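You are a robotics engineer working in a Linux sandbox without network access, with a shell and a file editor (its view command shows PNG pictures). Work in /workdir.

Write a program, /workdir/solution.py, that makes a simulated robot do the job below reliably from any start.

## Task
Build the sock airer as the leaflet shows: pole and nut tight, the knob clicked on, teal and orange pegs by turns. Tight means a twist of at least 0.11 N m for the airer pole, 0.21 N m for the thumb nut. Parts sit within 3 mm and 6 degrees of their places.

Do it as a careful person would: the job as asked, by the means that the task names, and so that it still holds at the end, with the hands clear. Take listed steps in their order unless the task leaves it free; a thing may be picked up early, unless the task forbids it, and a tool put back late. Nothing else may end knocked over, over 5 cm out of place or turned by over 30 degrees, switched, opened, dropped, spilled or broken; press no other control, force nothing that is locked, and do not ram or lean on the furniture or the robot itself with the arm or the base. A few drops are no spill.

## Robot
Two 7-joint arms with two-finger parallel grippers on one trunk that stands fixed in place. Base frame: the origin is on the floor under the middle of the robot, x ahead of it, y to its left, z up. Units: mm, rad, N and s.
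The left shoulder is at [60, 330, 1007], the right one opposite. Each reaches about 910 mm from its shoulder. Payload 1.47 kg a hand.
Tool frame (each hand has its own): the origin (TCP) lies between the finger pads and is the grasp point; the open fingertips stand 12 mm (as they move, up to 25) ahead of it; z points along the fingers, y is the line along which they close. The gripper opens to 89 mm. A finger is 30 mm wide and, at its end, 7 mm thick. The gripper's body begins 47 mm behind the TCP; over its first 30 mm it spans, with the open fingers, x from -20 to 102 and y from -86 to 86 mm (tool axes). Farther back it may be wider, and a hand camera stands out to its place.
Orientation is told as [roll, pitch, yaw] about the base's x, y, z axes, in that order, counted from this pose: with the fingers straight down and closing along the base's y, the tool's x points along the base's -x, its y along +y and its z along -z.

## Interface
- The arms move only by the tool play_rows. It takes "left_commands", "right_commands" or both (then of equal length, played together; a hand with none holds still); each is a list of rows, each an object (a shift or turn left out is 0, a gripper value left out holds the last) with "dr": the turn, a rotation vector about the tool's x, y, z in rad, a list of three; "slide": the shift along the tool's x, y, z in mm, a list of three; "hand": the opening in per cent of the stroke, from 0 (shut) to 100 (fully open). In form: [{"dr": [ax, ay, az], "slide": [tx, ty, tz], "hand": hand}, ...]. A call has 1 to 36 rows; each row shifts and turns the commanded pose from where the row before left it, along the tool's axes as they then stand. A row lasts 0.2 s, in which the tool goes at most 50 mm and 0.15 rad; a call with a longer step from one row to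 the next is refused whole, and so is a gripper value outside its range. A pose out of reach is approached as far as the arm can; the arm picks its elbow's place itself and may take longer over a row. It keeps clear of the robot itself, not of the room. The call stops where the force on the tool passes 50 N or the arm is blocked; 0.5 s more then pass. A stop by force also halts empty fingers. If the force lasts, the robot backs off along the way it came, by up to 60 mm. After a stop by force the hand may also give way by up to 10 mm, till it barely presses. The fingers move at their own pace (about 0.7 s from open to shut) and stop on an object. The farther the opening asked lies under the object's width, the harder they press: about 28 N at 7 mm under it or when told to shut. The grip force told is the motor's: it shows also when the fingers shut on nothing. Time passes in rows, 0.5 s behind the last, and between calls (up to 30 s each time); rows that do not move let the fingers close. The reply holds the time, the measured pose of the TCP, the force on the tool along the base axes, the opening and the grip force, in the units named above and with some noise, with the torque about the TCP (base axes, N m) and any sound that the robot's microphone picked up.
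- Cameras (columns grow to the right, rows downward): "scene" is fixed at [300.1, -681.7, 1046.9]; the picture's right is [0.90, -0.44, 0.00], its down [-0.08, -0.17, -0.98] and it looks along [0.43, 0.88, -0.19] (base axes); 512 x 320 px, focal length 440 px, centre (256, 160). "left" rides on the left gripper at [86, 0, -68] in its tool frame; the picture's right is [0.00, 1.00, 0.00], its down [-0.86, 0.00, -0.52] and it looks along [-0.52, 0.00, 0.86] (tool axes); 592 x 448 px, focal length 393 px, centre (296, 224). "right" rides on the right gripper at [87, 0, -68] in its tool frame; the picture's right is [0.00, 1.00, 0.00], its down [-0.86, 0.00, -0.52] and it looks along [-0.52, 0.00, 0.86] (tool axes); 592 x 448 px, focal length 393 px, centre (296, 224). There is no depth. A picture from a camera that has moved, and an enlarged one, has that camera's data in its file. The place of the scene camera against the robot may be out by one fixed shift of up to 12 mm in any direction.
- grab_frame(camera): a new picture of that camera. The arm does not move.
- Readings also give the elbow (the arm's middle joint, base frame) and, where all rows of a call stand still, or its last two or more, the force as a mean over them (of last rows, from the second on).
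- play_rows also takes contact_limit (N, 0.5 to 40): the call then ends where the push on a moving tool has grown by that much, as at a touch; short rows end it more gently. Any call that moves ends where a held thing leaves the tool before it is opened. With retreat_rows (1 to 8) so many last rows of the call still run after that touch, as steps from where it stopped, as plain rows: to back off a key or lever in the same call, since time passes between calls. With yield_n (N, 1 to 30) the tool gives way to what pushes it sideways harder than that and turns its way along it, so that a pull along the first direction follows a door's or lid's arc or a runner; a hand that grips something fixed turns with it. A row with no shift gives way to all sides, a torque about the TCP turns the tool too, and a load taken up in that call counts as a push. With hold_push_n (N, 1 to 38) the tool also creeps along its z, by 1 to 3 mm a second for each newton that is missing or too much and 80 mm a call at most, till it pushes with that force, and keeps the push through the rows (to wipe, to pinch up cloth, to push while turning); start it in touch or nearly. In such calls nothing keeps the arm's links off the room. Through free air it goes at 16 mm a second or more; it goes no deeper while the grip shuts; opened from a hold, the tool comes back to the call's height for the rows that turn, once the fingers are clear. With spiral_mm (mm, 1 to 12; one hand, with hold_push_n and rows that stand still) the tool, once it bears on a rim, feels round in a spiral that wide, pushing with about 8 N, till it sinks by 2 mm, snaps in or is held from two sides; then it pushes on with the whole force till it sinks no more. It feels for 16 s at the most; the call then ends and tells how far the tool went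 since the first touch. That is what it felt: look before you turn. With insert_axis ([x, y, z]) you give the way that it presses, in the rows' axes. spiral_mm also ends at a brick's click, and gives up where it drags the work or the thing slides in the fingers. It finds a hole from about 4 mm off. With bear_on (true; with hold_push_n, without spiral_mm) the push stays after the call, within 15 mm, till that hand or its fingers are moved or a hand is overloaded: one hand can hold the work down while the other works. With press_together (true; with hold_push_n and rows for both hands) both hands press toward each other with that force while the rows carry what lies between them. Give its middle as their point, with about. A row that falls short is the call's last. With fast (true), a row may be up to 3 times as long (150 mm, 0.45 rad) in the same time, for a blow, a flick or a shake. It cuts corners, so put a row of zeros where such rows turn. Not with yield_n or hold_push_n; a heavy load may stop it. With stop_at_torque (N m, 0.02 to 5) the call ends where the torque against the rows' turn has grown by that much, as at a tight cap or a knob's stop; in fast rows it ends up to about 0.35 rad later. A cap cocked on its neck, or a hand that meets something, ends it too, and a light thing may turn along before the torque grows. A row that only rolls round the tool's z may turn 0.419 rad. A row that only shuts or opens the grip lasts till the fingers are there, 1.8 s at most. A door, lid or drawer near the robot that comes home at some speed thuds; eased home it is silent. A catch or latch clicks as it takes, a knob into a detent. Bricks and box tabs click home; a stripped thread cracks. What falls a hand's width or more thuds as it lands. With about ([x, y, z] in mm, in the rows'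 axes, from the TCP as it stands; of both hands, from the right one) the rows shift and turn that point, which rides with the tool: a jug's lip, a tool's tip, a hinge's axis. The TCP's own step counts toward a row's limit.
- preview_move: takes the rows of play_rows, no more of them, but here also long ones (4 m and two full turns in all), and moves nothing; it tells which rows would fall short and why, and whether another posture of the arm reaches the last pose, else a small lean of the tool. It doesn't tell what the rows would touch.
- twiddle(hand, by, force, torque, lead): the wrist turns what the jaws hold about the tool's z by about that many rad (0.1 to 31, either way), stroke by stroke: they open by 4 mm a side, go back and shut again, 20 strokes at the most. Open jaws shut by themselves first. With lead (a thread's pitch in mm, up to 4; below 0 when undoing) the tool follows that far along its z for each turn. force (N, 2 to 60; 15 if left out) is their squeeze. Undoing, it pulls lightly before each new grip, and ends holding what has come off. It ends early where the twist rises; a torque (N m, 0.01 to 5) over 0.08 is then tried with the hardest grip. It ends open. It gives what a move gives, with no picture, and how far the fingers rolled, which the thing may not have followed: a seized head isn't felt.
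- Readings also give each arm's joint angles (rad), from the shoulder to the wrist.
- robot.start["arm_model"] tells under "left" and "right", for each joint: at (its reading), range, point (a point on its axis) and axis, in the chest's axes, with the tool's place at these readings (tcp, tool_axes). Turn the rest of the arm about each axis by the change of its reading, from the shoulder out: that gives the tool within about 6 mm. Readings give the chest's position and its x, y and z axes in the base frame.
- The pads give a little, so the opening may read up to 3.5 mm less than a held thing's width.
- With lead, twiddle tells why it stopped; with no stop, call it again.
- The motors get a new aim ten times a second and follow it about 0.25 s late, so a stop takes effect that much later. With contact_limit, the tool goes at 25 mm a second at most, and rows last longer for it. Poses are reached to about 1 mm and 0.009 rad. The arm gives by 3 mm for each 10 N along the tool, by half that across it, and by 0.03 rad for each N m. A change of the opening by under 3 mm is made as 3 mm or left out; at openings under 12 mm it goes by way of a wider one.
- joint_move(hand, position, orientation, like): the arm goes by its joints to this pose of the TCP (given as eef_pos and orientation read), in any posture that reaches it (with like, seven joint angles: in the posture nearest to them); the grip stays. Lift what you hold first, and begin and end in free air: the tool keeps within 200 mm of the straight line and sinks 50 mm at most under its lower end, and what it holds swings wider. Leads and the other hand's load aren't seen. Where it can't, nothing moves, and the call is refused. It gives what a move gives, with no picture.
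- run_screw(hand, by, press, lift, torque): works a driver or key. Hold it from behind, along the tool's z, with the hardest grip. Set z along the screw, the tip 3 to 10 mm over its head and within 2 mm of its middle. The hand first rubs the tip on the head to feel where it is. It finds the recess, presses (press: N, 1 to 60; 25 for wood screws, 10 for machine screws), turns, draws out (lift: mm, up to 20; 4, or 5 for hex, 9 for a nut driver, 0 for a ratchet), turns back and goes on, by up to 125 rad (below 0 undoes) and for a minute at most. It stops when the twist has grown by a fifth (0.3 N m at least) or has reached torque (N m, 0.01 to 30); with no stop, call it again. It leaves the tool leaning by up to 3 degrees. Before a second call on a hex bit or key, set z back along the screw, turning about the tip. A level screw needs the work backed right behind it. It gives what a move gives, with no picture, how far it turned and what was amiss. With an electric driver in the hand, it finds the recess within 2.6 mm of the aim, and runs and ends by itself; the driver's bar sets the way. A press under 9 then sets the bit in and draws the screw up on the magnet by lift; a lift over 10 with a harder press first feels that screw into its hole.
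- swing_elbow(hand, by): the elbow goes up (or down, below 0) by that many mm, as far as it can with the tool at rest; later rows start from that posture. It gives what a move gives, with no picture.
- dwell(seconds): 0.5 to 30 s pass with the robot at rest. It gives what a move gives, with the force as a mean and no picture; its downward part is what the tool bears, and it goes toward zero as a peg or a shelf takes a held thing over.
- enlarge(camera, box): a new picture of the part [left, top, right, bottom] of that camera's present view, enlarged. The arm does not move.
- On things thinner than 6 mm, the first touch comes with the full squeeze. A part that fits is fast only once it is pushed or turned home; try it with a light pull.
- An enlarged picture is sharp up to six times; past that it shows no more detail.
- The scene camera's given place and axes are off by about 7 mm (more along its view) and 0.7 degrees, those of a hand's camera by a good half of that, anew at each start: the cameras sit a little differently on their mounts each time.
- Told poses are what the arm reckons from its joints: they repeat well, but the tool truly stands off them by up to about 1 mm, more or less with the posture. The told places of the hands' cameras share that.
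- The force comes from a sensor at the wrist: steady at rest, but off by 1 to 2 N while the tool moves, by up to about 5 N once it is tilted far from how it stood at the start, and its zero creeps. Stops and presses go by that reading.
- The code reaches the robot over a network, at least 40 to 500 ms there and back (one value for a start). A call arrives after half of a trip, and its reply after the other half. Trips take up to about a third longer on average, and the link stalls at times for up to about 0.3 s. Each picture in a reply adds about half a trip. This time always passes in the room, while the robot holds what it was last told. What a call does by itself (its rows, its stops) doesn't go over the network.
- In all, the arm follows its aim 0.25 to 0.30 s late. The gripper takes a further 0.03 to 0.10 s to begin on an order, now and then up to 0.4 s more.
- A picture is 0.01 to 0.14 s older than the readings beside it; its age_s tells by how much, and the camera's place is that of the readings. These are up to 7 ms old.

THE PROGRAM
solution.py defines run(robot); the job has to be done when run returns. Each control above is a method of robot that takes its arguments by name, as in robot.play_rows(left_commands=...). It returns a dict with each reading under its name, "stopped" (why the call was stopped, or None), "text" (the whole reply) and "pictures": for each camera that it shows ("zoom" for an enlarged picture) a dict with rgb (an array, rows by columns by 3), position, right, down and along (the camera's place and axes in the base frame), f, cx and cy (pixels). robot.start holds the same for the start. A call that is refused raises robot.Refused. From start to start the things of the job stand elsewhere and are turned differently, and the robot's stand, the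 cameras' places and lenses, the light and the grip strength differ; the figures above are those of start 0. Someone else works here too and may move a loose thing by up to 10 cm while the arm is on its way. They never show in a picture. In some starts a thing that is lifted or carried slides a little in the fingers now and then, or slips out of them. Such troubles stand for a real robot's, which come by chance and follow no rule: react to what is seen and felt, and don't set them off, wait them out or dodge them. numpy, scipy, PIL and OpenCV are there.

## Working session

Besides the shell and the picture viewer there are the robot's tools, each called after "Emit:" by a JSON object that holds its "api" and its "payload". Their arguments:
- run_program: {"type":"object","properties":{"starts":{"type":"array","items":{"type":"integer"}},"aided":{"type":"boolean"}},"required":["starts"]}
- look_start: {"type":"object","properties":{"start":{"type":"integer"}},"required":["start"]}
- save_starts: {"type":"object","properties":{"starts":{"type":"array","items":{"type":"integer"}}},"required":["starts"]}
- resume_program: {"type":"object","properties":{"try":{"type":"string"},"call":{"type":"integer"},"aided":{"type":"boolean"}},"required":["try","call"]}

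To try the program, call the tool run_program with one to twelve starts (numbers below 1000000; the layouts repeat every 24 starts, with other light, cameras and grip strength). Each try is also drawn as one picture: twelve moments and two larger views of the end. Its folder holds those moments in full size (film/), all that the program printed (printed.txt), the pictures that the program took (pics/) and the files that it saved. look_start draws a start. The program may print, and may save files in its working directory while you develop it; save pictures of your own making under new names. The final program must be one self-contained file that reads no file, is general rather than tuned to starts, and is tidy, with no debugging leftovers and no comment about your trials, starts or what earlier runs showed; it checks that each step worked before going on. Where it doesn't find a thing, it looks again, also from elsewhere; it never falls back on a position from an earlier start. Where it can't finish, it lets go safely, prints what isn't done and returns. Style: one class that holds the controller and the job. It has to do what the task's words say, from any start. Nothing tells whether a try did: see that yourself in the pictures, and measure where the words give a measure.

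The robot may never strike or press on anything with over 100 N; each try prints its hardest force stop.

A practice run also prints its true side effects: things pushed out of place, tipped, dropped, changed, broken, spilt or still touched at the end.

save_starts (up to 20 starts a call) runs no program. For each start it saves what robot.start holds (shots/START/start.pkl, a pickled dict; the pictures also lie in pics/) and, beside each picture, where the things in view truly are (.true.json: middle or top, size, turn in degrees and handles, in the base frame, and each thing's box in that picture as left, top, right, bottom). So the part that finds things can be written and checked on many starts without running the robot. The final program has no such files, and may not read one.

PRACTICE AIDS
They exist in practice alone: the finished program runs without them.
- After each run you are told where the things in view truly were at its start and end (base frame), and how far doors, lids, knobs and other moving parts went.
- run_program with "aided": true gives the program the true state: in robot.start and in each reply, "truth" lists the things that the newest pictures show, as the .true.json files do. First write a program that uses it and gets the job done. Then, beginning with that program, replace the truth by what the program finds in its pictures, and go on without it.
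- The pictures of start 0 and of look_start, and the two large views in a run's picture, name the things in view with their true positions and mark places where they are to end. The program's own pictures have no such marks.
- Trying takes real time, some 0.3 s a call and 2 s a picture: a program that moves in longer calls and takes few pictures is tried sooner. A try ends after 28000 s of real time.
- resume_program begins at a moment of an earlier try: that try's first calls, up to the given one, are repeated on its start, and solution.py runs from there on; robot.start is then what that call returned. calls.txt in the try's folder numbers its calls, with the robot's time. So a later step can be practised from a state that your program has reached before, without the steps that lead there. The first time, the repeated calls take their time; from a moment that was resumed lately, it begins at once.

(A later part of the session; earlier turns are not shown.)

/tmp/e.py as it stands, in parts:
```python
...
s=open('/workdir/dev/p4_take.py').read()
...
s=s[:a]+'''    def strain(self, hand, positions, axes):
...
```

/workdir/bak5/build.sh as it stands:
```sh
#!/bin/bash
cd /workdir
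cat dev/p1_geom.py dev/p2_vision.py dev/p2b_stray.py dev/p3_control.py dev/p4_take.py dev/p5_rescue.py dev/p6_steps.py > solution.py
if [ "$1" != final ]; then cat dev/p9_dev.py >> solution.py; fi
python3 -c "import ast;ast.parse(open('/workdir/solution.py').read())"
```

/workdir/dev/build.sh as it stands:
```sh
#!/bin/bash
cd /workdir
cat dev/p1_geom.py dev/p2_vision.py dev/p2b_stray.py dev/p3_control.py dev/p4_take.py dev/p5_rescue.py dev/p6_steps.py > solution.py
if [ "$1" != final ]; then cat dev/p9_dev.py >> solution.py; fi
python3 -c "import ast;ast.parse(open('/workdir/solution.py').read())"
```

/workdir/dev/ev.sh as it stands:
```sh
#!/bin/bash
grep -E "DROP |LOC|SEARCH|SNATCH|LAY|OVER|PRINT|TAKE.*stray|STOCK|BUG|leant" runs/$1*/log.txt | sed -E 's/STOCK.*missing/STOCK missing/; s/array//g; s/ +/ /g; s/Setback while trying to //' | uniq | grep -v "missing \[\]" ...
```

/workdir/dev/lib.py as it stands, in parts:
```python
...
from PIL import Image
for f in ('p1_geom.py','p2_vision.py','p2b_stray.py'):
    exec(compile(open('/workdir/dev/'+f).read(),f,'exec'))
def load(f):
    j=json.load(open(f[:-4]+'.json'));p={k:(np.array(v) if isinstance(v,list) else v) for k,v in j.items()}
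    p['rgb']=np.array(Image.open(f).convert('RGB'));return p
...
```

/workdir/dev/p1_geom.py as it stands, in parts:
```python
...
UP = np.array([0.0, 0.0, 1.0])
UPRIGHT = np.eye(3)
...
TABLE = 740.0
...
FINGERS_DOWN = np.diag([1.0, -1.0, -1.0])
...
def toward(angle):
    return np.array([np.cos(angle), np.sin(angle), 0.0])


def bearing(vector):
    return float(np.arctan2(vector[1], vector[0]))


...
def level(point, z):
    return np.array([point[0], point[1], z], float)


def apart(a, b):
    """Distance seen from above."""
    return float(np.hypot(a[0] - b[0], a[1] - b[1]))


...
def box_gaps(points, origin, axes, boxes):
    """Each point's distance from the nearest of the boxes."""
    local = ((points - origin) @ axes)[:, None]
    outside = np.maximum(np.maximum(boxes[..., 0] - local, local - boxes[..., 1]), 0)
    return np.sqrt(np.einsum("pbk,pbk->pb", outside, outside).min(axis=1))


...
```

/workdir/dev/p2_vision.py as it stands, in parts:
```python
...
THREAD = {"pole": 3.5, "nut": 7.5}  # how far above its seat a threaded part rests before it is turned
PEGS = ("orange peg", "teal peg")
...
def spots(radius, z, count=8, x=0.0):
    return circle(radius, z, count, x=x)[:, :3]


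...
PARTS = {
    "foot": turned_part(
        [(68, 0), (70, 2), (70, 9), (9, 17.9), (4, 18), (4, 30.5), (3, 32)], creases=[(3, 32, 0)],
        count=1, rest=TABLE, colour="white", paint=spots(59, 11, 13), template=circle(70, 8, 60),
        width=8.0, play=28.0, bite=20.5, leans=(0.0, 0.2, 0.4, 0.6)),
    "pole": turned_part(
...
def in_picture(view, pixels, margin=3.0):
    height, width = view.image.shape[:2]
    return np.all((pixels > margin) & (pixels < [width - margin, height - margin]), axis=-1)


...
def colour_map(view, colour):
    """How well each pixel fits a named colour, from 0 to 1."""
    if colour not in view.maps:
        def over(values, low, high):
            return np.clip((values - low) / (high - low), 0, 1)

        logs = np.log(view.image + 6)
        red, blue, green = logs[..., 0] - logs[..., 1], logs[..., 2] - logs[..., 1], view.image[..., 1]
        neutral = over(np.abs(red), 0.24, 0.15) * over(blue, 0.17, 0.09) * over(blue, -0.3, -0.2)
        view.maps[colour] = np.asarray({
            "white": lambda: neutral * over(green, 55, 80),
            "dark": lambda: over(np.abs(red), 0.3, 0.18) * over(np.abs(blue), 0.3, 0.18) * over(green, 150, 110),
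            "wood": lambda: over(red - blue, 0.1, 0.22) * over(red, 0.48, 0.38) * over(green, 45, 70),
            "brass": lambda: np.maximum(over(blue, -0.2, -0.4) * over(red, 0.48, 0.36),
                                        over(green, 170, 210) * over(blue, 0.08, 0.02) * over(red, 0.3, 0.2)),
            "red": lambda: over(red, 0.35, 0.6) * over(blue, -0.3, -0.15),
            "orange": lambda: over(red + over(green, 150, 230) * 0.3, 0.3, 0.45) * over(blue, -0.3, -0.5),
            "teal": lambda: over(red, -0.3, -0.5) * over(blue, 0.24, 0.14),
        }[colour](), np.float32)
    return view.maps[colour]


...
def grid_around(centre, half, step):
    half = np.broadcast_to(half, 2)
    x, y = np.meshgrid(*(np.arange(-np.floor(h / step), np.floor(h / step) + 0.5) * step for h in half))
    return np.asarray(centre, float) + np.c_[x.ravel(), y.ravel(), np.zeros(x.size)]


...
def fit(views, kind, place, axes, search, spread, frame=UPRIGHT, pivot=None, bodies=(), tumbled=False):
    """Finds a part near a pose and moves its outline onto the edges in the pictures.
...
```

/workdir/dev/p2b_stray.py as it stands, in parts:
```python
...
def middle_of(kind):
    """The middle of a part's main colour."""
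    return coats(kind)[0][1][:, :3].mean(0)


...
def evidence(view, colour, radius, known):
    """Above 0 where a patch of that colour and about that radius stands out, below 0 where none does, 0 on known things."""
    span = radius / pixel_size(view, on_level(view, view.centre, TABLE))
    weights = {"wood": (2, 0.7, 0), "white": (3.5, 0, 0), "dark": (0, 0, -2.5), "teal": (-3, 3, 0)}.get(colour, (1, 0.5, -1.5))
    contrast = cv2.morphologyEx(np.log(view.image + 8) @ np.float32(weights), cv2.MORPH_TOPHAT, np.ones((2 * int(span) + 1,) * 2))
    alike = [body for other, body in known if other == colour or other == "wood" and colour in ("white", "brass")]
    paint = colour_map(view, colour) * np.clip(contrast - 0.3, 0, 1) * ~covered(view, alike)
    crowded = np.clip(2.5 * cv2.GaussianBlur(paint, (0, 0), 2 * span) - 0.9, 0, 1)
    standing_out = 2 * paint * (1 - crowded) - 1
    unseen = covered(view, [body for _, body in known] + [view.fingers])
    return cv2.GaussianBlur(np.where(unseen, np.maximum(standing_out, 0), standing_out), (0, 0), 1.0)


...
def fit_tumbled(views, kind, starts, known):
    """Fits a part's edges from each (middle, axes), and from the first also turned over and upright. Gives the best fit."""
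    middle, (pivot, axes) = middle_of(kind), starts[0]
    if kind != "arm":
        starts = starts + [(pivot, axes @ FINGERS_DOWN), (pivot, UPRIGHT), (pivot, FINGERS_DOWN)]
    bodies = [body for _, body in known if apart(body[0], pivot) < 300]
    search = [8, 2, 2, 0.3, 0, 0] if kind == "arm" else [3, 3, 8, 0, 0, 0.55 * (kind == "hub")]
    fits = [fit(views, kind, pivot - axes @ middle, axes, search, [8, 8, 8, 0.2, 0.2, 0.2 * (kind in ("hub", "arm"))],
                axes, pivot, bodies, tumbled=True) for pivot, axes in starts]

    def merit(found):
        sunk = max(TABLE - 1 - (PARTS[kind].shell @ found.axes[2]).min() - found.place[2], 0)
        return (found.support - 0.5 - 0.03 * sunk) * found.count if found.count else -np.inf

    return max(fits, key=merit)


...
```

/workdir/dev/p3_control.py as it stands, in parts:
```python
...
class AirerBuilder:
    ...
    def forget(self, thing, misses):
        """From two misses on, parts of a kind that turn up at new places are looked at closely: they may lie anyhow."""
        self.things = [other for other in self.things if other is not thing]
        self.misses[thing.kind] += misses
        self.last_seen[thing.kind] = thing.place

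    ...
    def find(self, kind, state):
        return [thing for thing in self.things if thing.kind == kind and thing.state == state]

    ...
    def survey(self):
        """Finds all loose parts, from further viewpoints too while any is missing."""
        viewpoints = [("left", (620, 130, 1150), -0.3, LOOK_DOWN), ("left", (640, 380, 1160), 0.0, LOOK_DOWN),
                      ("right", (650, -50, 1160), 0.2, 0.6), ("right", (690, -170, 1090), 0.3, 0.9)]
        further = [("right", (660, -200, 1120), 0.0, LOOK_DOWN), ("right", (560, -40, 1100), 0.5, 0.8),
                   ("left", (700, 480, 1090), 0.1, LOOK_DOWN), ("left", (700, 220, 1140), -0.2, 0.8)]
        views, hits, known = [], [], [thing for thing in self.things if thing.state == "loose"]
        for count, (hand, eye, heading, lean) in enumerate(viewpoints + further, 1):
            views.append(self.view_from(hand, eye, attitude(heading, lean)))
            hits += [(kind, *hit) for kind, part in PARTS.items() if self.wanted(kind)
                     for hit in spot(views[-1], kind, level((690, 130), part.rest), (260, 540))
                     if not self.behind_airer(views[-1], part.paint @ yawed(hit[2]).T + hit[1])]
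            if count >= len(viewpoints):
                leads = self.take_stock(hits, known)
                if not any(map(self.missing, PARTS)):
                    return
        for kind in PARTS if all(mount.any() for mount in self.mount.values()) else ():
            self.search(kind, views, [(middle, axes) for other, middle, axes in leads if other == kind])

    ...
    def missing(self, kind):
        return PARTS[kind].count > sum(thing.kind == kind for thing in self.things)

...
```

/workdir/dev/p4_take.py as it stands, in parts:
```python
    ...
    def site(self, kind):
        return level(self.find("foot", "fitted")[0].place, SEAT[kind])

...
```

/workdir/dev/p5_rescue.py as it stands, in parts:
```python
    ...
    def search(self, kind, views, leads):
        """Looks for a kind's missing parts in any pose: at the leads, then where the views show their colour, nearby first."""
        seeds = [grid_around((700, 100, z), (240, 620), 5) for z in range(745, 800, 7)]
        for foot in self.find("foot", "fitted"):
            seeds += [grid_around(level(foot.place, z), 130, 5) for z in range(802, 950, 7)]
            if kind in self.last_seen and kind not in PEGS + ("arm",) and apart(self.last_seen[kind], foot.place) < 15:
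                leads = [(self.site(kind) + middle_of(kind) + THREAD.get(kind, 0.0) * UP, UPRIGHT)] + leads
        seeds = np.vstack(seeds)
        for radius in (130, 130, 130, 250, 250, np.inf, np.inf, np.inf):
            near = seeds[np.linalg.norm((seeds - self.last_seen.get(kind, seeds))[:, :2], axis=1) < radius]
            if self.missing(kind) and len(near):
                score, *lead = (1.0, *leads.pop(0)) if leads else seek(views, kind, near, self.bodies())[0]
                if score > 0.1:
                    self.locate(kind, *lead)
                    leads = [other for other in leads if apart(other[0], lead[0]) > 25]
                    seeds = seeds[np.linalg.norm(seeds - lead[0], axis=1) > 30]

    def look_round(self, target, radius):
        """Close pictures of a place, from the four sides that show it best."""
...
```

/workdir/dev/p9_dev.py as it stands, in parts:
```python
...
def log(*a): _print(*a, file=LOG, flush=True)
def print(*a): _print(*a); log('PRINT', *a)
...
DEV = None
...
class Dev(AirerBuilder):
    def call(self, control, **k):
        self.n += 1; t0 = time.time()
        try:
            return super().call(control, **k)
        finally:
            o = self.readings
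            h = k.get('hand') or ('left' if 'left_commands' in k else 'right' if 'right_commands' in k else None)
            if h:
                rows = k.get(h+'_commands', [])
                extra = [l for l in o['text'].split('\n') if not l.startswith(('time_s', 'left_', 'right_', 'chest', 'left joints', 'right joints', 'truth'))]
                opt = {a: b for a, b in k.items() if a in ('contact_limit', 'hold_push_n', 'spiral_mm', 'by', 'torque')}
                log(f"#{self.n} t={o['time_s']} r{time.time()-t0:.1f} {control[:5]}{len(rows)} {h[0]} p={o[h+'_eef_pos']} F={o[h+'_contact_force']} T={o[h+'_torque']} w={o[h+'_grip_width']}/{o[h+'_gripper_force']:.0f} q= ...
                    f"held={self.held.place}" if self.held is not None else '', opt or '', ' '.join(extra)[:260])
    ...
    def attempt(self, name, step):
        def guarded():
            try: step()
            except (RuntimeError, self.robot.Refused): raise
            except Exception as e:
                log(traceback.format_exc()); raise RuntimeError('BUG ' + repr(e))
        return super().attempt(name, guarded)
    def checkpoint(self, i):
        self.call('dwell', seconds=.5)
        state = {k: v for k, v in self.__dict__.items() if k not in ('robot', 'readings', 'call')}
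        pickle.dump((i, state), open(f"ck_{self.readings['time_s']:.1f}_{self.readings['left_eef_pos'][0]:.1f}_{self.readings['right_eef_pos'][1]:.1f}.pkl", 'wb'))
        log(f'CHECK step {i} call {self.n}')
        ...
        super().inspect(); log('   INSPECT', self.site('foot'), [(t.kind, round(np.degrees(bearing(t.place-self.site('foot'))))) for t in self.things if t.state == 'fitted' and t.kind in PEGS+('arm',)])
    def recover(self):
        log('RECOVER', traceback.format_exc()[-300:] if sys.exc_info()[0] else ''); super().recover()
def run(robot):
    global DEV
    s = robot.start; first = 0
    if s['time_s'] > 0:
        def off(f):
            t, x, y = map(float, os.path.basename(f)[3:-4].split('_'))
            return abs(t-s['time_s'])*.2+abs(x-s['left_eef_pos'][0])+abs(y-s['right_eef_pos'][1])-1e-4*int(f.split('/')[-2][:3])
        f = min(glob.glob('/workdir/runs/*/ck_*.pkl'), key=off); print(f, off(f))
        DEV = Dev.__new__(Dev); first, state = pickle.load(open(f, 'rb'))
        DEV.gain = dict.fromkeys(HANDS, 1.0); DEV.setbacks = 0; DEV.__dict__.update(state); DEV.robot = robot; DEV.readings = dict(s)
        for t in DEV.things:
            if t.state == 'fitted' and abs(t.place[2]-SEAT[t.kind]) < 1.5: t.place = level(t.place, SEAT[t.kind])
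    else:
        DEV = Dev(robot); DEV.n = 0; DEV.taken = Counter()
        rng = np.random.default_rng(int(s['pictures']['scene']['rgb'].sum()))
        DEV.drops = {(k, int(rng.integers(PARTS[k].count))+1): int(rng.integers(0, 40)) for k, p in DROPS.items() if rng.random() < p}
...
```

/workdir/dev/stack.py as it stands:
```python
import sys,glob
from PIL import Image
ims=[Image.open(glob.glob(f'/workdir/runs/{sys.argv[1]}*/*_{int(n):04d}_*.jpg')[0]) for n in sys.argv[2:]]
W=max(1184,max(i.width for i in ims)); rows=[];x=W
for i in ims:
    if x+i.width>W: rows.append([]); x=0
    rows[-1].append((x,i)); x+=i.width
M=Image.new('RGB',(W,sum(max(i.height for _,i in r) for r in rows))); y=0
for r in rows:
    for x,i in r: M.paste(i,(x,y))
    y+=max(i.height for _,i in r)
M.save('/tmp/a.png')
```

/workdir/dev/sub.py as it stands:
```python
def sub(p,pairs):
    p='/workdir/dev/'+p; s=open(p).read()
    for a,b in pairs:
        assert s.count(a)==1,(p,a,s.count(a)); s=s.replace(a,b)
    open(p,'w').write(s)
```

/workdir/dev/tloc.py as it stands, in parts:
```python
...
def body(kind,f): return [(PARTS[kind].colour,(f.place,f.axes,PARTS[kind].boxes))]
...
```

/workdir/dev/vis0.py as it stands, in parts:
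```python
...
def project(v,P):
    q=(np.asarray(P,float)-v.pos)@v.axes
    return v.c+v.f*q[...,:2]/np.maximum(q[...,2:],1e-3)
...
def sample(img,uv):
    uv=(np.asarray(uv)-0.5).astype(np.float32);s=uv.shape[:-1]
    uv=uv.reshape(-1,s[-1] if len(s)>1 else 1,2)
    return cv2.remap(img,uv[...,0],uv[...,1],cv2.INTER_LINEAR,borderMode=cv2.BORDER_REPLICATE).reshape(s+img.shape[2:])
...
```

View /tmp/b.png

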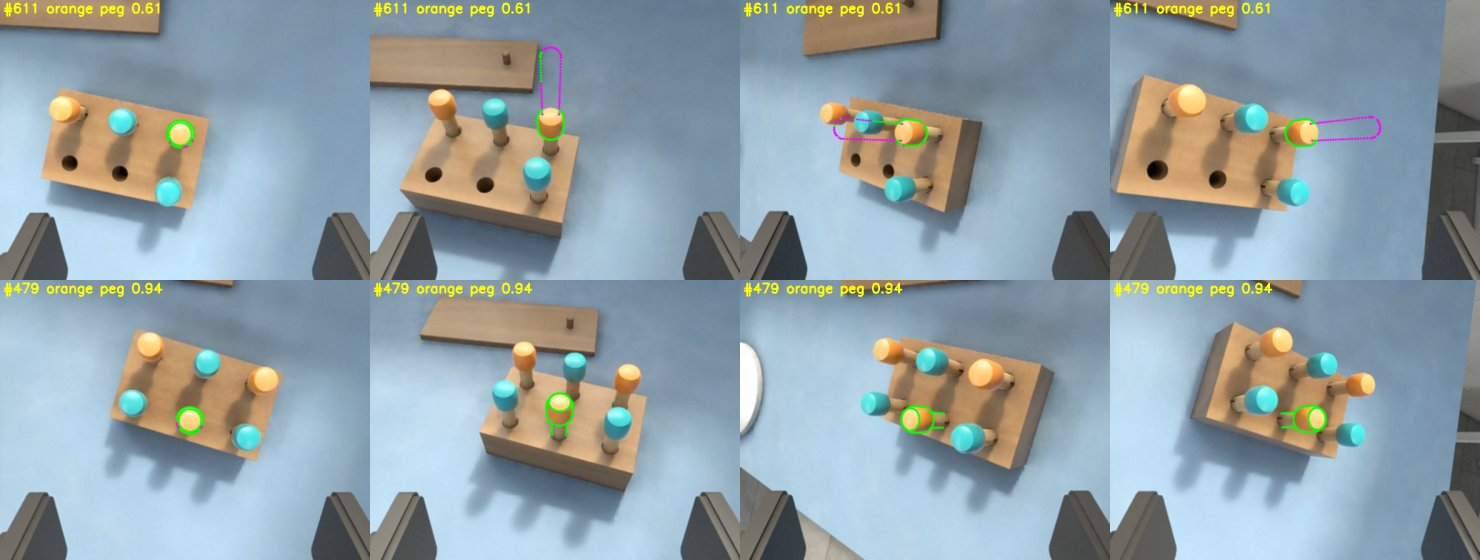

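```bash
cd /workdir && sed -n 202,247p dev/p2_vision.py; sed -n 282,335p dev/p2_vision.py; grep -n "def peg_in" -A16 dev/p2_vision.py; ls runs/*/sv.pkl | wc -l
```

```text
# ---------------------------------------------------------------- pictures

def make_view(picture, mount, fingers=None, gain=1.0):
    """A picture with its camera and the hand in it; mount is the camera's true shift and turn from the told place."""
    u, _, vt = np.linalg.svd(np.array([picture["right"], picture["down"], picture["along"]], float).T)
    axes = u @ vt
    return SimpleNamespace(image=cv2.GaussianBlur(np.float32(gain * picture["rgb"]), (0, 0), 0.8),
                           position=np.asarray(picture["position"], float) + axes @ mount[:3],
                           axes=axes @ rot(mount[3:]), focal=float(picture["f"]),
                           centre=np.array([picture["cx"], picture["cy"]], float), fingers=fingers, maps={})


def project(view, points):
    local = (np.asarray(points, float) - view.position) @ view.axes
    return view.centre + view.focal * local[..., :2] / np.maximum(local[..., 2:], 1e-3)


def on_level(view, pixels, z):
    flat = (np.asarray(pixels, float) - view.centre) / view.focal
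    sight = np.concatenate([flat, np.ones_like(flat[..., :1])], axis=-1) @ view.axes.T
    return view.position + sight * (z - view.position[2]) / sight[..., 2:]


def in_picture(view, pixels, margin=3.0):
    height, width = view.image.shape[:2]
    return np.all((pixels > margin) & (pixels < [width - margin, height - margin]), axis=-1)


def pixel_size(view, point):
    """Millimetres a pixel at that point."""
    return float((np.asarray(point) - view.position) @ view.axes[:, 2]) / view.focal


def sample(image, pixels):
    shape, count = pixels.shape[:-1], pixels.size // 2
    grid = np.zeros((count // 1000 + 1, 1000, 2), np.float32)
    grid.reshape(-1, 2)[:count] = np.clip(pixels.reshape(-1, 2) - 0.5, -9, 9999)
    values = cv2.remap(image, grid, None, cv2.INTER_LINEAR, borderMode=cv2.BORDER_CONSTANT)
    return values.reshape((-1,) + image.shape[2:])[:count].reshape(shape + image.shape[2:])


def exposure(view):
    """The gain that brings a dim picture of the table up to a fair brightness."""
    pixels = project(view, grid_around((720, 100, TABLE), (200, 400), 10))
    return max(1.0, 105 / (1 + float(np.median(sample(view.image, pixels[in_picture(view, pixels)])[:, 1]))))

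def match(view, template, places, axes, step):
    """How well the template's edges are seen at each of the poses."""
    size = pixel_size(view, places.mean(0) + axes[0] @ template[:, :3].mean(0))
    field = direction_map(view, max(0.6, 0.55 * step / size))
    scores = []
    for start in range(0, len(places), 2000):
        turn, shift = axes[start:start + 2000].transpose(0, 2, 1), places[start:start + 2000, None]
        at = project(view, template[:, :3] @ turn + shift)
        t = unit(project(view, (template[:, :3] + 0.1 * template[:, 3:6]) @ turn + shift) - at)
        seen = sample(field, at)
        scores.append(np.mean(seen[..., 0] * (t[..., 1] ** 2 - t[..., 0] ** 2) - seen[..., 1] * 2 * t[..., 0] * t[..., 1], 1))
    return np.concatenate(scores)


def grid_around(centre, half, step):
    half = np.broadcast_to(half, 2)
    x, y = np.meshgrid(*(np.arange(-np.floor(h / step), np.floor(h / step) + 0.5) * step for h in half))
    return np.asarray(centre, float) + np.c_[x.ravel(), y.ravel(), np.zeros(x.size)]


def spot(view, kind, centre, half, step=2.0, least=0.45):
    """Upright parts of that kind around centre and at its height, best first, as (score, place, yaw)."""
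    part = PARTS[kind]
    places = grid_around(centre, half, step)
    colour = colour_map(view, part.colour)
    places = places[sample(colour, project(view, places[:, None] + part.paint[:2])).max(1) > 0.3]
    if kind in ("arm", "hub"):
        yaws = np.arange(0, 2 * np.pi, 0.04) if kind == "arm" else np.arange(0, np.pi / 3, 0.07)
        paint = part.paint @ yawed(yaws).transpose(0, 2, 1)
        painted = np.array([sample(colour, project(view, places[:, None] + points)).mean(1) for points in paint])
        turn, index = np.nonzero(painted > (0.85 if kind == "arm" else 0.55))
        places, angles, painted = places[index], yaws[turn], painted[turn, index]
    else:
        painted = sample(colour, project(view, places[:, None] + part.paint)).mean(1)
        places, painted = places[painted > 0.55], painted[painted > 0.55]
        angles = np.arctan2(*(view.position - places).T[1::-1])
    if not len(places):
        return []
    scores = match(view, part.template, places, yawed(angles), step) * np.minimum(painted + 0.2, 1)
    found = []
    while scores.max() >= least and len(found) < part.count + 4:
        best = int(scores.argmax())
        found.append((float(scores[best]), places[best], float(angles[best])))
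        scores = np.where(np.linalg.norm(places - places[best], axis=1) < 17, -1, scores)
    return found


def arm_yaws(view, centre, least):
    """The directions in which fitted arms are seen round centre, with at least that score."""
    yaws = np.linspace(0, 2 * np.pi, 720, endpoint=False)
    template = arm_outline()[arm_outline()[:, 0] > 12]
    scores = match(view, template, centre + SOCKET_RADIUS * yawed(yaws)[:, :, 0], yawed(yaws), 2.5).reshape(6, -1)
    best = np.square(np.maximum(scores, 0)).sum(0).argmax()
    return yaws.reshape(6, -1)[scores[:, best] > least, best]
338:def peg_in(view, arm):
339-    """The kind of peg that covers a fitted arm's eye, if any. In strong light an orange one is as pale as the wood."""
340-    head, bar = (project(view, spots(r, z, x=x) @ arm.axes.T + arm.place) for r, z, x in ((4, 47, ARM_LENGTH), (3, 30, 60)))
341-    if sample(colour_map(view, "teal"), head).mean() > 0.35:
342-        return "teal peg"
343-    bright = sample(view.image, head)[:, 0].mean() / sample(view.image, bar)[:, 0].mean()
344-    return "orange peg" if bright + 0.15 * sample(colour_map(view, "orange"), head).mean() > 0.95 else None
345-
346-
347-def find_edges(view, outline, reach):
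348-    """For each sample of an outline, the picture's edge within reach (mm) of it."""
349-    points = outline[:, :3]
350-    at = project(view, points)
351-    along = unit(project(view, points + 0.05 * outline[:, 3:6]) - at)
352-    across = np.c_[along[:, 1], -along[:, 0]]
353-    across *= np.where(np.sum(across * (project(view, points + 0.05 * outline[:, 6:9]) - at), 1) < 0, -1, 1)[:, None]
354-    size = ((points - view.position) @ view.axes[:, 2]) / view.focal
6
```

```bash
cd /workdir && cat > /tmp/t1.py <<'EOF'
exec(open('/workdir/dev/lib.py').read())
for f,pegs in (('042_start250/loc_0479',[(653.6,-155.4),(693.5,-116),(693.3,-196)]),('042_start242/loc_0439',[(716.8,-123.1)])):
    views,kind,poses,known=pickle.load(open(f'/workdir/runs/{f}.pkl','rb'))
    for v in views:
        v.image=v.image.astype(np.float32); c=colour_map(v,'orange')
        for p in pegs[:2]:
            o=level(p,744); e=toward(bearing(v.position-o))
            top=project(v,o+spots(4,73.6)); rim=project(v,o+spots(8.2,71.6)); side=project(v,o+np.array([9*e+z*UP for z in (60,63,66,69)]))
            print(f[9:12],'top',sample(v.image,top).mean(0).round(),sample(c,top).mean().round(2),'rim',sample(v.image,rim).mean(0).round(),sample(c,rim).mean().round(2),'side',sample(v.image,side).mean(0).round(),sample(c,side).mean().round(2))
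for f in ('042_start250/loc_0086','042_start250/loc_0103','042_start242/loc_0079'):
    views,kind,poses,known=pickle.load(open(f'/workdir/runs/{f}.pkl','rb'))
    for v in views:
        v.image=v.image.astype(np.float32); c=colour_map(v,'orange')
        for col,(o,a,b) in known:
            for name,pts in (('hub',spots(11,24)),) if col=='wood' and len(b)==3 and b[0,0,1]>25 and b[0,0,1]<30 else (('arm',PARTS['arm'].paint),) if col=='wood' and len(b)==3 and b[0,0,1]==85 and o[0]<640 and o[0]>600 else ():
                px=project(v,pts@a.T+o)
                if in_picture(v,px).all(): print(f[9:12],name,sample(v.image,px).mean(0).round(),sample(c,px).mean().round(2))
EOF
python3 /tmp/t1.py; grep STOCK runs/042_start250/log.txt | head -3 | cut -c1-900;  grep STOCK runs/042_start226/log.txt | head -2 | cut -c1-500
```

```text
250 top [254. 212. 124.] 0.64 rim [218. 150.  79.] 0.66 side [150.  96.  47.] 0.8
250 top [254. 212. 124.] 0.61 rim [212. 149.  89.] 0.56 side [143.  85.  47.] 0.86
250 top [255. 229. 146.] 0.38 rim [214. 155.  86.] 0.67 side [167.  99.  50.] 0.99
250 top [254. 228. 146.] 0.37 rim [218. 160.  91.] 0.69 side [154.  82.  33.] 1.0
250 top [254. 206. 121.] 0.71 rim [219. 151.  80.] 0.59 side [195. 102.  29.] 1.0
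250 top [254. 207. 121.] 0.7 rim [222. 166. 104.] 0.57 side [144.  75.  24.] 1.0
250 top [254. 216. 123.] 0.69 rim [221. 157.  79.] 0.69 side [163.  92.  37.] 1.0
250 top [255. 219. 126.] 0.6 rim [222. 161.  88.] 0.67 side [166.  98.  49.] 0.98
242 top [227. 144.  73.] 0.73 rim [169. 102.  56.] 0.77 side [93. 58. 34.] 0.79
242 top [251. 176. 116.] 0.53 rim [180. 114.  70.] 0.63 side [111.  56.  19.] 1.0
242 top [236. 148.  72.] 0.86 rim [178. 113.  67.] 0.59 side [106.  54.  18.] 1.0
242 top [248. 155.  74.] 0.87 rim [199. 117.  52.] 0.89 side [140.  76.  36.] 0.95
250 hub [255. 249. 186.] 0.0
250 hub [254. 254. 201.] 0.0
250 hub [254. 252. 187.] 0.0
250 hub [255. 255. 209.] 0.0
242 hub [255. 232. 176.] 0.0
242 hub [255. 216. 158.] 0.02
242 hub [255. 245. 192.] 0.0
242 hub [243. 201. 144.] 0.06
   STOCK [] [('disc', 780, -2), ('foot', 712, 166), ('teal', 650, -120), ('teal', 692, -160), ('pole', 800, -128), ('hub', 678, -14), ('knob', 524, -100), ('nut', 538, 48), ('arm', 736, 558), ('arm', 700, 538), ('bush', 792, -66), ('arm', 594, 472), ('arm', 626, 492), ('teal', 650, -200), ('oran', 650, -162), ('arm', 652, 506)] missing ['arm', 'orange peg']
   STOCK [] [('disc', 780, -2), ('teal', 692, -160), ('teal', 650, -120), ('foot', 712, 166), ('pole', 800, -128), ('hub', 674, -24), ('knob', 524, -100), ('nut', 532, 34), ('teal', 648, -200), ('bush', 792, -66), ('arm', 736, 558), ('arm', 700, 538), ('arm', 594, 472), ('arm', 626, 492), ('oran', 650, -162), ('arm', 652, 506)] missing ['arm', 'orange peg']
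   STOCK [] [('disc', 782, -2), ('teal', 692, -160), ('teal', 650, -120), ('foot', 712, 166), ('pole', 800, -128), ('knob', 526, -100), ('nut', 532, 34), ('hub', 674, -24), ('teal', 648, -200), ('bush', 792, -66), ('arm', 736, 558), ('arm', 700, 538), ('arm', 594, 472), ('arm', 626, 492), ('oran', 650, -162), ('arm', 652, 506)] missing ['arm', 'orange peg']
   STOCK [] [('disc', 784, 2), ('foot', 708, 162), ('teal', 654, -114), ('knob', 530, -94), ('teal', 696, -154), ('nut', 540, 40), ('arm', 552, 442), ('hub', 678, -20), ('oran', 656, -154), ('pole', 804, -124), ('arm', 662, 510), ('arm', 624, 486), ('teal', 654, -194), ('arm', 588, 464), ('arm', 696, 530), ('arm', 734, 554), ('oran', 694, -192), ('bush', 794, -60), ('oran', 696, -114)] missing []
   STOCK [] [('foot', 712, 164), ('disc', 786, 4), ('teal', 654, -116), ('knob', 528, -94), ('nut', 536, 42), ('teal', 694, -156), ('teal', 654, -196), ('arm', 554, 446), ('hub', 678, -20), ('pole', 806, -126), ('oran', 654, -158), ('arm', 660, 508), ('arm', 624, 486), ('arm', 696, 530), ('arm', 588, 464), ('arm', 732, 552), ('oran', 692, -196)] missing ['bush', 'orange peg']
```

```bash
cd /workdir && cat dev/texp.py | head -30; python3 dev/texp.py 2>&1 | tail -24 | cut -c1-150
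```

```text
exec(open('/workdir/dev/lib.py').read())
seen={};F={}
for f in sorted(glob.glob('/workdir/runs/*/pics/000_left.png')+glob.glob('/workdir/runs/*/pics/000_right.png')+glob.glob('/workdir/shots/*/pics/000_left.png')+glob.glob('/workdir/shots/*/pics/000_right.png')):
    key=re.findall(r'(\d+)/pics',f)[0]+('L' if 'left' in f else 'R')
    if key in seen: continue
    p=load(f); v=make_view(p,np.zeros(6))
    px=project(v,grid_around((720,100,TABLE),(200,400),10)); px=px[in_picture(v,px)]
    S=sample(v.image,px); blue=S[:,2]>S[:,0]*1.1
    if blue.sum()<200: print('few',key,len(px),blue.sum()); continue
    c=np.median(S[blue],0); raw=p['rgb'].astype(np.float32)
    noise=np.median(np.abs(sample(raw,np.floor(px[blue])+.5)-sample(v.image,np.floor(px[blue])+.5)))/c[1]*100
    g=cv2.GaussianBlur(raw[...,1],(0,0),.6); g2=cv2.GaussianBlur(raw[...,1],(0,0),2.)
    m=lambda g: np.percentile(np.hypot(cv2.Sobel(g,5,1,0),cv2.Sobel(g,5,0,1)),99.7)
    seen[key]=(c[1],100*np.log(c[0]/c[1]),100*np.log(c[2]/c[1]),10*noise,100*m(g)/m(g2),100*(raw[...,0]>253).mean()); F[key]=f
A=np.array(list(seen.values())); K=list(seen); print(len(A))
for j,n in enumerate('green red blue noise sharp sat'.split()):
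    o=np.argsort(A[:,j]); print(n,'med',round(np.median(A[:,j])),'low',[(K[i],round(A[i,j])) for i in o[:5]],'high',[(K[i],round(A[i,j])) for i in o[-5:]])
few 235R 534 177
few 256L 840 149
166
green med 127 low [('2L', 77), ('21R', 81), ('2R', 87), ('207R', 88), ('243L', 89)] high [('250R', 176), ('242L', 178), ('19L', 183), ('226L', 187), (
red med -19 low [('218L', -32), ('5L', -28), ('207R', -28), ('234L', -27), ('214R', -27)] high [('247R', -11), ('226R', -11), ('253R', -10), ('256R', 
blue med 15 low [('247R', 7), ('6R', 8), ('217L', 8), ('242R', 8), ('217R', 9)] high [('240R', 22), ('206R', 23), ('238L', 23), ('219L', 23), ('218L',
noise med 5 low [('219R', 2), ('233R', 3), ('213L', 3), ('255R', 3), ('242L', 3)] high [('9R', 11), ('201R', 11), ('249L', 11), ('249R', 11), ('21R', 
sharp med 206 low [('8R', 164), ('251R', 165), ('243R', 172), ('20R', 172), ('5R', 175)] high [('221L', 247), ('243L', 251), ('15L', 252), ('11L', 261
sat med 0 low [('0L', 0), ('1L', 0), ('1R', 0), ('10L', 0), ('14R', 0)] high [('226L', 3), ('242L', 4), ('253L', 4), ('250L', 7), ('217L', 9)]
```

```bash
cd /workdir && cat > /tmp/e1.py <<'EOF'
exec(open('/workdir/dev/sub.py').read())
sub('p2_vision.py',[('''"wood": lambda: over(red - blue, 0.1, 0.22) * over(red, 0.48, 0.38) * over(green, 45, 70),''',
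'''"wood": lambda: (over(red - blue + 0.12 * over(green, 240, 252), 0.1, 0.22)
                             * over(red, 0.48, 0.38) * over(green, 45, 70)),'''),
('''"orange": lambda: over(red + over(green, 150, 230) * 0.3, 0.3, 0.45) * over(blue, -0.3, -0.5),''',
'''"orange": lambda: (over(red + 0.4 * over(green, 150, 240), 0.3, 0.45)
                               * over(blue - 0.08 * over(green, 190, 240), -0.3, -0.5)),''')])
sub('p2b_stray.py',[('"white": (3.5, 0, 0)','"white": (5.5, 0, 0)'),
('''    """Fits a part's edges from each (middle, axes), and from the first also turned over and upright. Gives the best fit."""
    middle, (pivot, axes) = middle_of(kind), starts[0]
    if kind != "arm":
        starts = starts + [(pivot, axes @ FINGERS_DOWN), (pivot, UPRIGHT), (pivot, FINGERS_DOWN)]
    bodies = [body for _, body in known if apart(body[0], pivot) < 300]
    search = [8, 2, 2, 0.3, 0, 0] if kind == "arm" else [3, 3, 8, 0, 0, 0.55 * (kind == "hub")]
    fits = [fit(views, kind, pivot - axes @ middle, axes, search, [8, 8, 8, 0.2, 0.2, 0.2 * (kind in ("hub", "arm"))],
                axes, pivot, bodies, tumbled=True) for pivot, axes in starts]

    def merit(found):
        sunk = max(TABLE - 1 - (PARTS[kind].shell @ found.axes[2]).min() - found.place[2], 0)
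        return (found.support - 0.5 - 0.03 * sunk) * found.count if found.count else -np.inf

    return max(fits, key=merit)
''','''    """Fits a part's edges from each (middle, axes), the likeliest also turned over and upright. Gives the best fit."""
    middle, bodies = middle_of(kind), [body for _, body in known if apart(body[0], starts[0][0]) < 300]
    search = [8, 2, 2, 0.3, 0, 0] if kind == "arm" else [3, 3, 8, 0, 0, 0.55 * (kind == "hub")]
    spread = [8, 8, 8, 0.2, 0.2, 0.2 * (kind in ("hub", "arm"))]

    def fit_from(pivot, axes):
        return fit(views, kind, pivot - axes @ middle, axes, search, spread, axes, pivot, bodies, tumbled=True)

    def merit(found):
        shell = PARTS[kind].shell @ found.axes.T + found.place
        above = shell[:, 2].min() - TABLE
        afloat = min([above] + [box_gaps(shell, *body).min() for body in bodies])
        doubt = 0.03 * max(-1 - above, 0) + 0.01 * max(afloat - 5, 0)
        return (found.support - 0.5 - doubt) * found.count if found.count else -np.inf

    fits = [fit_from(*start) for start in starts]
    best = max(fits, key=merit)
    for pivot, axes in (starts[0], (best.place + best.axes @ middle, best.axes)) if kind != "arm" else ():
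        fits += [fit_from(pivot, turned) for turned in (axes @ FINGERS_DOWN, UPRIGHT, FINGERS_DOWN)]
    return max(fits, key=merit)
''')])
sub('p5_rescue.py',[('''        seeds = [grid_around((700, 100, z), (240, 620), 5) for z in range(745, 800, 7)]
        for foot in self.find("foot", "fitted"):
            seeds += [grid_around(level(foot.place, z), 130, 5) for z in range(802, 950, 7)]
            if kind in self.last_seen and kind not in PEGS + ("arm",) and apart(self.last_seen[kind], foot.place) < 15:
                leads = [(self.site(kind) + middle_of(kind) + THREAD.get(kind, 0.0) * UP, UPRIGHT)] + leads
        seeds = np.vstack(seeds)
        for radius in (130, 130, 130, 250, 250, np.inf, np.inf, np.inf):
            near = seeds[np.linalg.norm((seeds - self.last_seen.get(kind, seeds))[:, :2], axis=1) < radius]
            if self.missing(kind) and len(near):
''','''        seeds = [grid_around((700, 100, z), (240, 620), 5) for z in range(745, 815, 7)]
        for hub in self.find("hub", "fitted"):
            seeds += [grid_around(level(hub.place, z), 130, 5) for z in range(815, 950, 7)]
        seeds = np.vstack(seeds)
        if kind in self.last_seen:
            views = views + self.look_round(level(np.maximum(self.last_seen[kind], (540, -400, 0)), TABLE + 20), 150.0)
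            if kind not in PEGS + ("arm",) and any(apart(self.last_seen[kind], t.place) < 15 for t in self.find("foot", "fitted")):
                leads = [(self.site(kind) + middle_of(kind) + THREAD.get(kind, 0.0) * UP, UPRIGHT)] + leads
        for radius in (150, 150, 150, 250, 250, np.inf, np.inf, np.inf):
            near = seeds[np.linalg.norm((seeds - self.last_seen.get(kind, seeds))[:, :2], axis=1) < radius]
            if self.missing(kind) and len(near):
''')])
sub('p3_control.py',[('''        for kind in PARTS if all(mount.any() for mount in self.mount.values()) else ():
''','''        for kind in filter(self.missing, PARTS) if all(mount.any() for mount in self.mount.values()) else ():
''')])
sub('p9_dev.py',[('''    def recover(self):
        log('RECOVER', traceback.format_exc()[-300:] if sys.exc_info()[0] else ''); super().recover()''',
'''    def recover(self):
        self.pending = True; self.checkpoint(self.step); self.pending = False
        log('RECOVER'); super().recover()'''),
('''    t0 = time.time()
    try:
        for i,''','''    t0 = time.time()
    try:
        DEV.step = first
        if s['time_s'] > 0: exec(globals().get('BEFORE', ''), {**globals(), "d": DEV})
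        if getattr(DEV, 'pending', False): DEV.attempt('recover', DEV.recover)
        for i,''')])
EOF
python3 /tmp/e1.py; python3 dev/tloc2.py '042_start250/loc_06[12]*.pkl' '042_start250/loc_0[45][29]*.pkl' '042_start242/loc_04*.pkl' '042_start218/loc*.pkl'; ls runs/042_start217/ck*; grep -n "t=306.4\|^#9[5-8] " runs/042_start217/log.txt | cut -c1-60; sed -n 96,98p runs/042_start217/calls.txt | cut -c1-100
```

```text
042_start218/loc_0270.pkl arm 0.92/512 [710.8 448.8 777.8] 93 2s
042_start218/loc_0298.pkl arm 0.95/513 [ 595.3 -172.   745.3] 89 3s
042_start242/loc_0409.pkl nut 0.97/427 [612.8  -5.1 740.1] 1 4s
042_start242/loc_0424.pkl orange peg 0.85/458 [ 717.2 -122.7  744.3] 1 3s
042_start242/loc_0439.pkl orange peg 0.87/454 [ 716.8 -123.1  744.2] 0 4s
042_start250/loc_0494.pkl orange peg 0.94/411 [ 693.7 -195.2  743.9] 1 3s
042_start250/loc_0521.pkl orange peg 0.59/203 [ 692.8 -114.1  820.5] 177 3s
042_start250/loc_0611.pkl orange peg 0.96/412 [ 693.7 -195.7  744.2] 0 2s
042_start250/loc_0626.pkl orange peg 0.96/418 [ 693.5 -194.8  744.2] 1 2s
runs/042_start217/ck_240.5_660.7_-500.4.pkl
runs/042_start217/ck_270.5_611.8_-500.4.pkl
86:#96 t=306.4 r2.1 play_6 r p=[608.0, 196.3, 929.8] F=[-0.6
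89:#97 t=307.9 r1.1 play_1 r p=[607.9, 196.2, 929.8] F=[-0.6
90:#98 t=311.7 r2.2 play_13 r p=[608.0, 195.9, 1050.1] F=[-0
96 306.4 s play_rows
97 307.9 s play_rows
98 311.7 s play_rows
```

```bash
cd /workdir && cat > /tmp/e1.py <<'EOF'
exec(open('/workdir/dev/sub.py').read())
sub('p9_dev.py',[("f = min(glob.glob('/workdir/runs/*/ck_*.pkl'), key=off)","f = min(glob.glob(globals().get('CK', '/workdir/runs/*/ck_*.pkl')), key=off)")])
EOF
python3 /tmp/e1.py; cat > dev/opts.py <<'EOF'
STOP=3;RETRY=True;AFTER='';DROPS={}
CK='/workdir/runs/042_start217/ck_270*'
BEFORE='''
p=d.find('pole','loose')[0]; p.place=np.array([611.,200,778]); d.forget(p,2); d.pending=True; d.setbacks=1
'''
EOF
dev/build.sh
```

```text
(no output)
```

Emit:
{"api": "resume_program", "payload": {"try": "042_start217", "call": 96}}

```text
start 217: the program ran to its end; ended at 1051 s after 207 calls; force stops 0; side effects: none; picture: runs/043_start217/film.png
truly, at the start (base frame, mm): airer foot middle [713.0, 174.0, 756.0], turned -121.0 degrees; bearing bush middle [803.0, -143.0, 753.0], turned -73.0 degrees; airer hub middle [650.0, -17.0, 752.0], turned -90.0 degrees; airer arm middle [543.0, 414.0, 762.0], turned -99.0 degrees; dolly peg middle [651.0, -112.0, 781.0], turned -92.0 degrees; airer arm middle [585.0, 407.0, 762.0], turned -99.0 degrees; dolly peg middle [650.0, -152.0, 781.0], turned -92.0 degrees; airer arm middle [626.0, 401.0, 762.0], turned -99.0 degrees; dolly peg middle [649.0, -192.0, 781.0], turned -92.0 degrees; airer arm middle [668.0, 394.0, 762.0], turned -99.0 degrees; dolly peg middle [691.0, -114.0, 781.0], turned -92.0 degrees; airer arm middle [709.0, 388.0, 762.0], turned -99.0 degrees; dolly peg middle [690.0, -154.0, 781.0], turned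 -92.0 degrees; airer arm middle [751.0, 381.0, 762.0], turned -99.0 degrees; dolly peg middle [689.0, -194.0, 781.0], turned -92.0 degrees; clamp disc middle [784.0, -81.0, 753.0], turned -73.0 degrees
truly, at the end (base frame, mm): airer foot middle [612.0, 201.0, 756.0], turned -120.0 degrees; bearing bush middle [803.0, -144.0, 753.0], turned -73.0 degrees; airer hub middle [650.0, -17.0, 752.0], turned -90.0 degrees; airer arm middle [543.0, 414.0, 762.0], turned -99.0 degrees; dolly peg middle [651.0, -112.0, 781.0], turned -92.0 degrees; airer arm middle [585.0, 407.0, 762.0], turned -99.0 degrees; dolly peg middle [650.0, -152.0, 781.0], turned -92.0 degrees; airer arm middle [626.0, 401.0, 762.0], turned -99.0 degrees; airer arm middle [668.0, 394.0, 762.0], turned -99.0 degrees; dolly peg middle [691.0, -114.0, 781.0], turned -92.0 degrees; airer arm middle [709.0, 388.0, 762.0], turned -99.0 degrees; dolly peg middle [690.0, -154.0, 781.0], turned -92.0 degrees; airer arm middle [751.0, 381.0, 762.0], turned -99.0 degrees; dolly peg middle [689.0, -194.0, 781.0], turned -92.0 degrees; clamp disc middle [784.0, -81.0, 753.0], turned -73.0 degrees; airer pole middle [612.0, 201.0, 851.0], turned -20.0 degrees
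/workdir/runs/042_start217/ck_270.5_611.8_-500.4.pkl 775.6758
Setback while trying to screw on the pole: the pole doesn't lie well in the fingers.
real 573 cpu 74
```

```bash
cd /workdir && W=140 dev/ev.sh 043_start217; grep FIT runs/043_start217/log.txt | cut -c1-150 | head -14
```

```text
PRINT /workdir/runs/042_start217/ck_270.5_611.8_-500.4.pkl 775.6758
RECOVER
 STOCK missing ['pole']
 SEARCH pole []
 LOC #138 pole sup=0.16/912 at [538. 137.2 754.9] tilt=56 low=747.4
 LOC #153 pole sup=0.36/746 at [557.2 153. 757.7] tilt=94 low=742.4
 LOC #168 pole sup=0.65/707 at [581.7 172.9 765. ] tilt=99 low=731.7
 SNATCH pole [581.7 172.87 773.02]
 SNATCH -> True
 OVER? pole
 OVER -> True
PRINT screw on the pole: the pole doesn't lie well in the fingers.
RECOVER
 OVER? pole
 OVER -> False
 LAY pole
 LOC #231 pole sup=0.71/833 at [ 597.1 -302. 749.1] tilt=90 low=739.8
 SNATCH pole [ 597.09 -301.99 749.5 ]
 SNATCH -> True
 OVER? pole
 OVER -> True
PRINT real 573 cpu 74
   FIT #181 pole sup=0.85 at [733.82 -38.43 867.  ] d=[-3.34  9.18 -2.09] turn=[-4.55 -9.65 -0.64] z=[-878.24  361.05]
   FIT #191 pole sup=0.48 at [516.7  223.25 782.99] d=[ 5.56 -1.07  0.53] turn=[-11.56 -49.72  -0.11] z=[-55.1   10.38]
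   FIT #192 pole sup=0.53 at [502.76 226.45 774.84] d=[-8.38  2.13 -7.61] turn=[ 3.02 13.35 -0.03] z=[ 7.93 -4.2 ]
   FIT #195 pole sup=0.47 at [483.4  230.86 801.89] d=[-7.84  1.94  0.03] turn=[ 4.41 21.98 -0.48] z=[16.56 -5.59]
   FIT #196 pole sup=0.64 at [482.56 231.14 793.25] d=[-8.68  2.22 -8.6 ] turn=[ 3.01 12.85  0.05] z=[ 7.44 -4.19]
   FIT #199 pole sup=0.60 at [463.76 234.86 819.92] d=[-7.98  1.94 -2.13] turn=[ 4.32 21.47 -0.46] z=[16.06 -5.5 ]
   FIT #200 pole sup=0.58 at [463.76 234.89 819.04] d=[-7.98  1.97 -3.01] turn=[ 4.26 19.73 -0.2 ] z=[14.32 -5.44]
   FIT #243 pole sup=0.94 at [719.28 -14.18 874.65] d=[-0.94  3.65  1.2 ] turn=[2.62 0.3  3.35] z=[-561.86  640.31]
   FIT #256 pole sup=0.68 at [512.92 223.75 777.9 ] d=[ 3.12 -0.48 -4.22] turn=[ -2.81 -14.11   0.34] z=[-12.53   0.8 ]
   FIT #257 pole sup=0.86 at [509.07 224.24 777.59] d=[-0.73  0.   -4.53] turn=[-0.3   6.11 -1.27] z=[ 7.69 -1.72]
   FIT #258 foot sup=0.79 at [611.76 201.18 740.  ] d=[-0.42  1.03  0.  ] turn=[0. 0. 0.] z=[0. 0.]
   FIT #269 pole sup=0.92 at [611.67 200.57 761.5 ] d=[-0.1  -0.61  0.  ] turn=[0. 0. 0.] z=[0. 0.]
```

```bash
cd /workdir && python3 dev/stack.py 043_start217 138 153 168
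```

```text
(no output)
```

View /tmp/a.png

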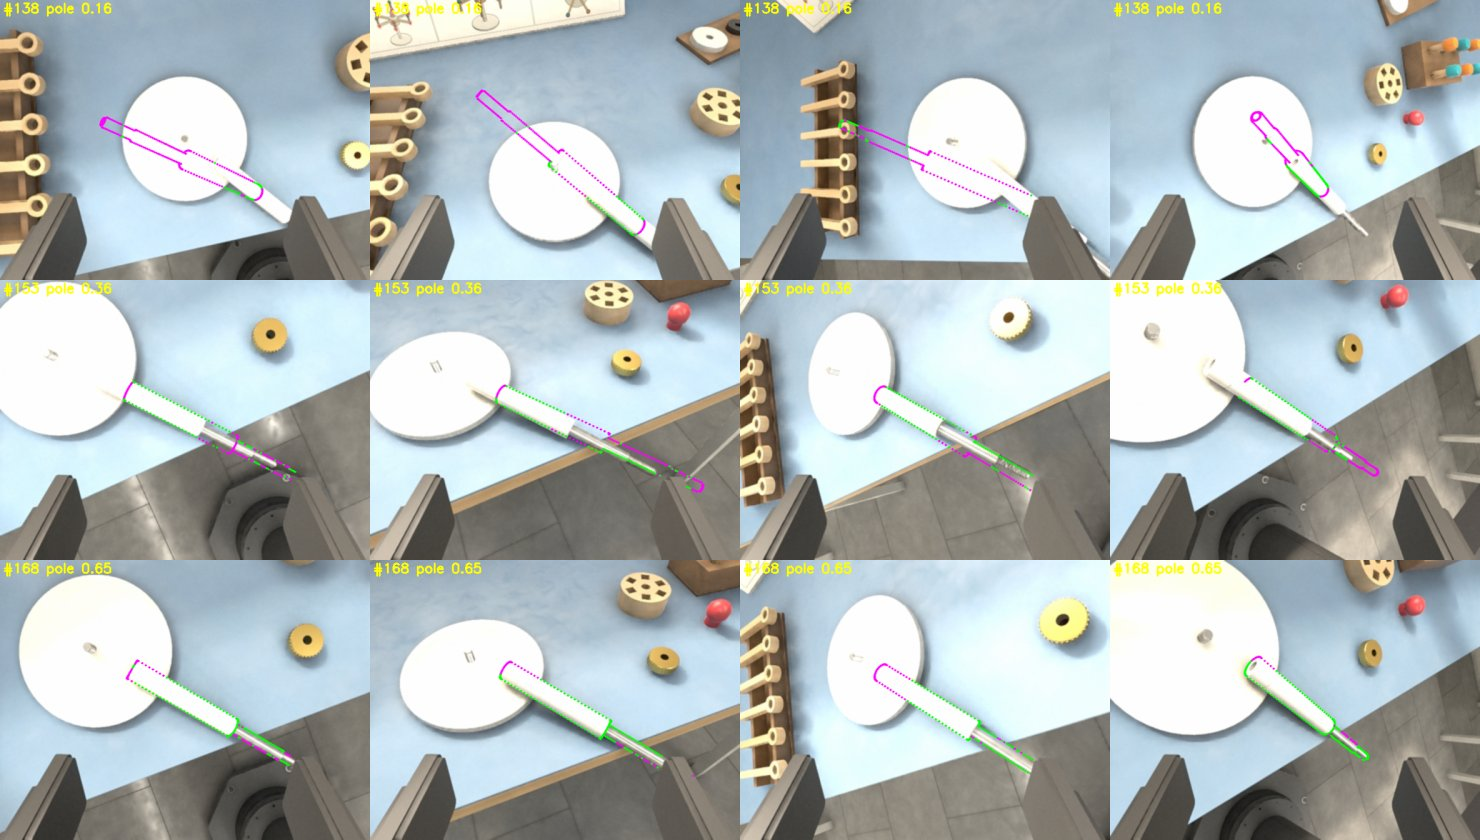

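```bash
cd /workdir && sed -n '/^def fit(/,/^def fit_mount/p' dev/p2_vision.py; python3 dev/stack.py 043_start217 181 192 196
```

```text
def fit(views, kind, place, axes, search, spread, frame=UPRIGHT, pivot=None, bodies=(), tumbled=False):
    """Finds a part near a pose and moves its outline onto the edges in the pictures.

    search and spread are shifts along and turns about the axes of frame: how far to search,
    and how far the pose may then still change. The bodies may hide some of the part.
    """
    pivot = place if pivot is None else pivot

    def pose(x):
        turn = rot(x[..., 3:] @ frame.T)
        return pivot + turn @ (place - pivot) + x[..., :3] @ frame.T, turn @ axes

    def visible(x):
        p, r = pose(x)
        seen = []
        for view in views:
            outline = outline_of(kind, r.T @ (view.position - p), tumbled)
            points = outline[:, :3] @ r.T + p
            hidden = [screened(view.position, points + (2.0 if tumbled else 0.3) * UP, *body) for body in [view.fingers, *bodies]]
            outline = outline[in_picture(view, project(view, points)) & ~np.any(hidden, axis=0)]
            seen += [SimpleNamespace(view=view, outline=outline)] if len(outline) >= 12 else []
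        return seen

    def errors(x):
        p, r = pose(x)
        return np.concatenate([edge_errors(s.view, s.outline[:, :3] @ r.T + p, s.edges) for s in seen])

    nothing = SimpleNamespace(place=place, axes=axes, support=0.0, count=0)
    seen = visible(np.zeros(6))
    if not seen:
        return nothing
    lever = np.percentile(np.linalg.norm(seen[0].outline[:, :3] @ axes.T + place - pivot, axis=1), 90)
    step = max(0.8, 0.12 * max(search[:3]), (3 if tumbled else 2) * max(pixel_size(s.view, pivot) for s in seen))
    steps = np.repeat([step, 1.3 * step / lever], 3)
    ranges = [np.arange(-np.floor(half / s), np.floor(half / s) + 0.5) * s for half, s in zip(search, steps)]
    trials = np.stack(np.meshgrid(*ranges), axis=-1).reshape(-1, 6)
    scores = np.mean([match(s.view, s.outline[::len(s.outline) // 90 + 1], *pose(trials), step) for s in seen], axis=0)
    x = trials[np.argmax(scores - 0.03 * np.linalg.norm(trials / (np.asarray(search) + 1e-9), axis=1))]
    for reach in (3.0, 2.5, 2.0, 1.5, 1.2) if tumbled else (1.3 * step, 0.8 * step, 0.5, 0.35):
        seen = visible(x)
        if not seen:
            return nothing
        for s in seen:
            s.edges = find_edges(s.view, placed(s.outline, *pose(x)[::-1]), reach)
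        size = max(np.median(s.edges.size) for s in seen)
        x = solve(errors, spread, max(0.6 * reach, 0.8 * size), x)
    close = np.sum(np.abs(errors(x)) < max(0.8 if tumbled else 0.25, 0.7 * size))
    count = sum(len(s.outline) for s in seen)
    place, axes = pose(x)
    return SimpleNamespace(place=place, axes=axes, support=close / count, count=count, seen=seen)


def fit_mount(sightings):
```

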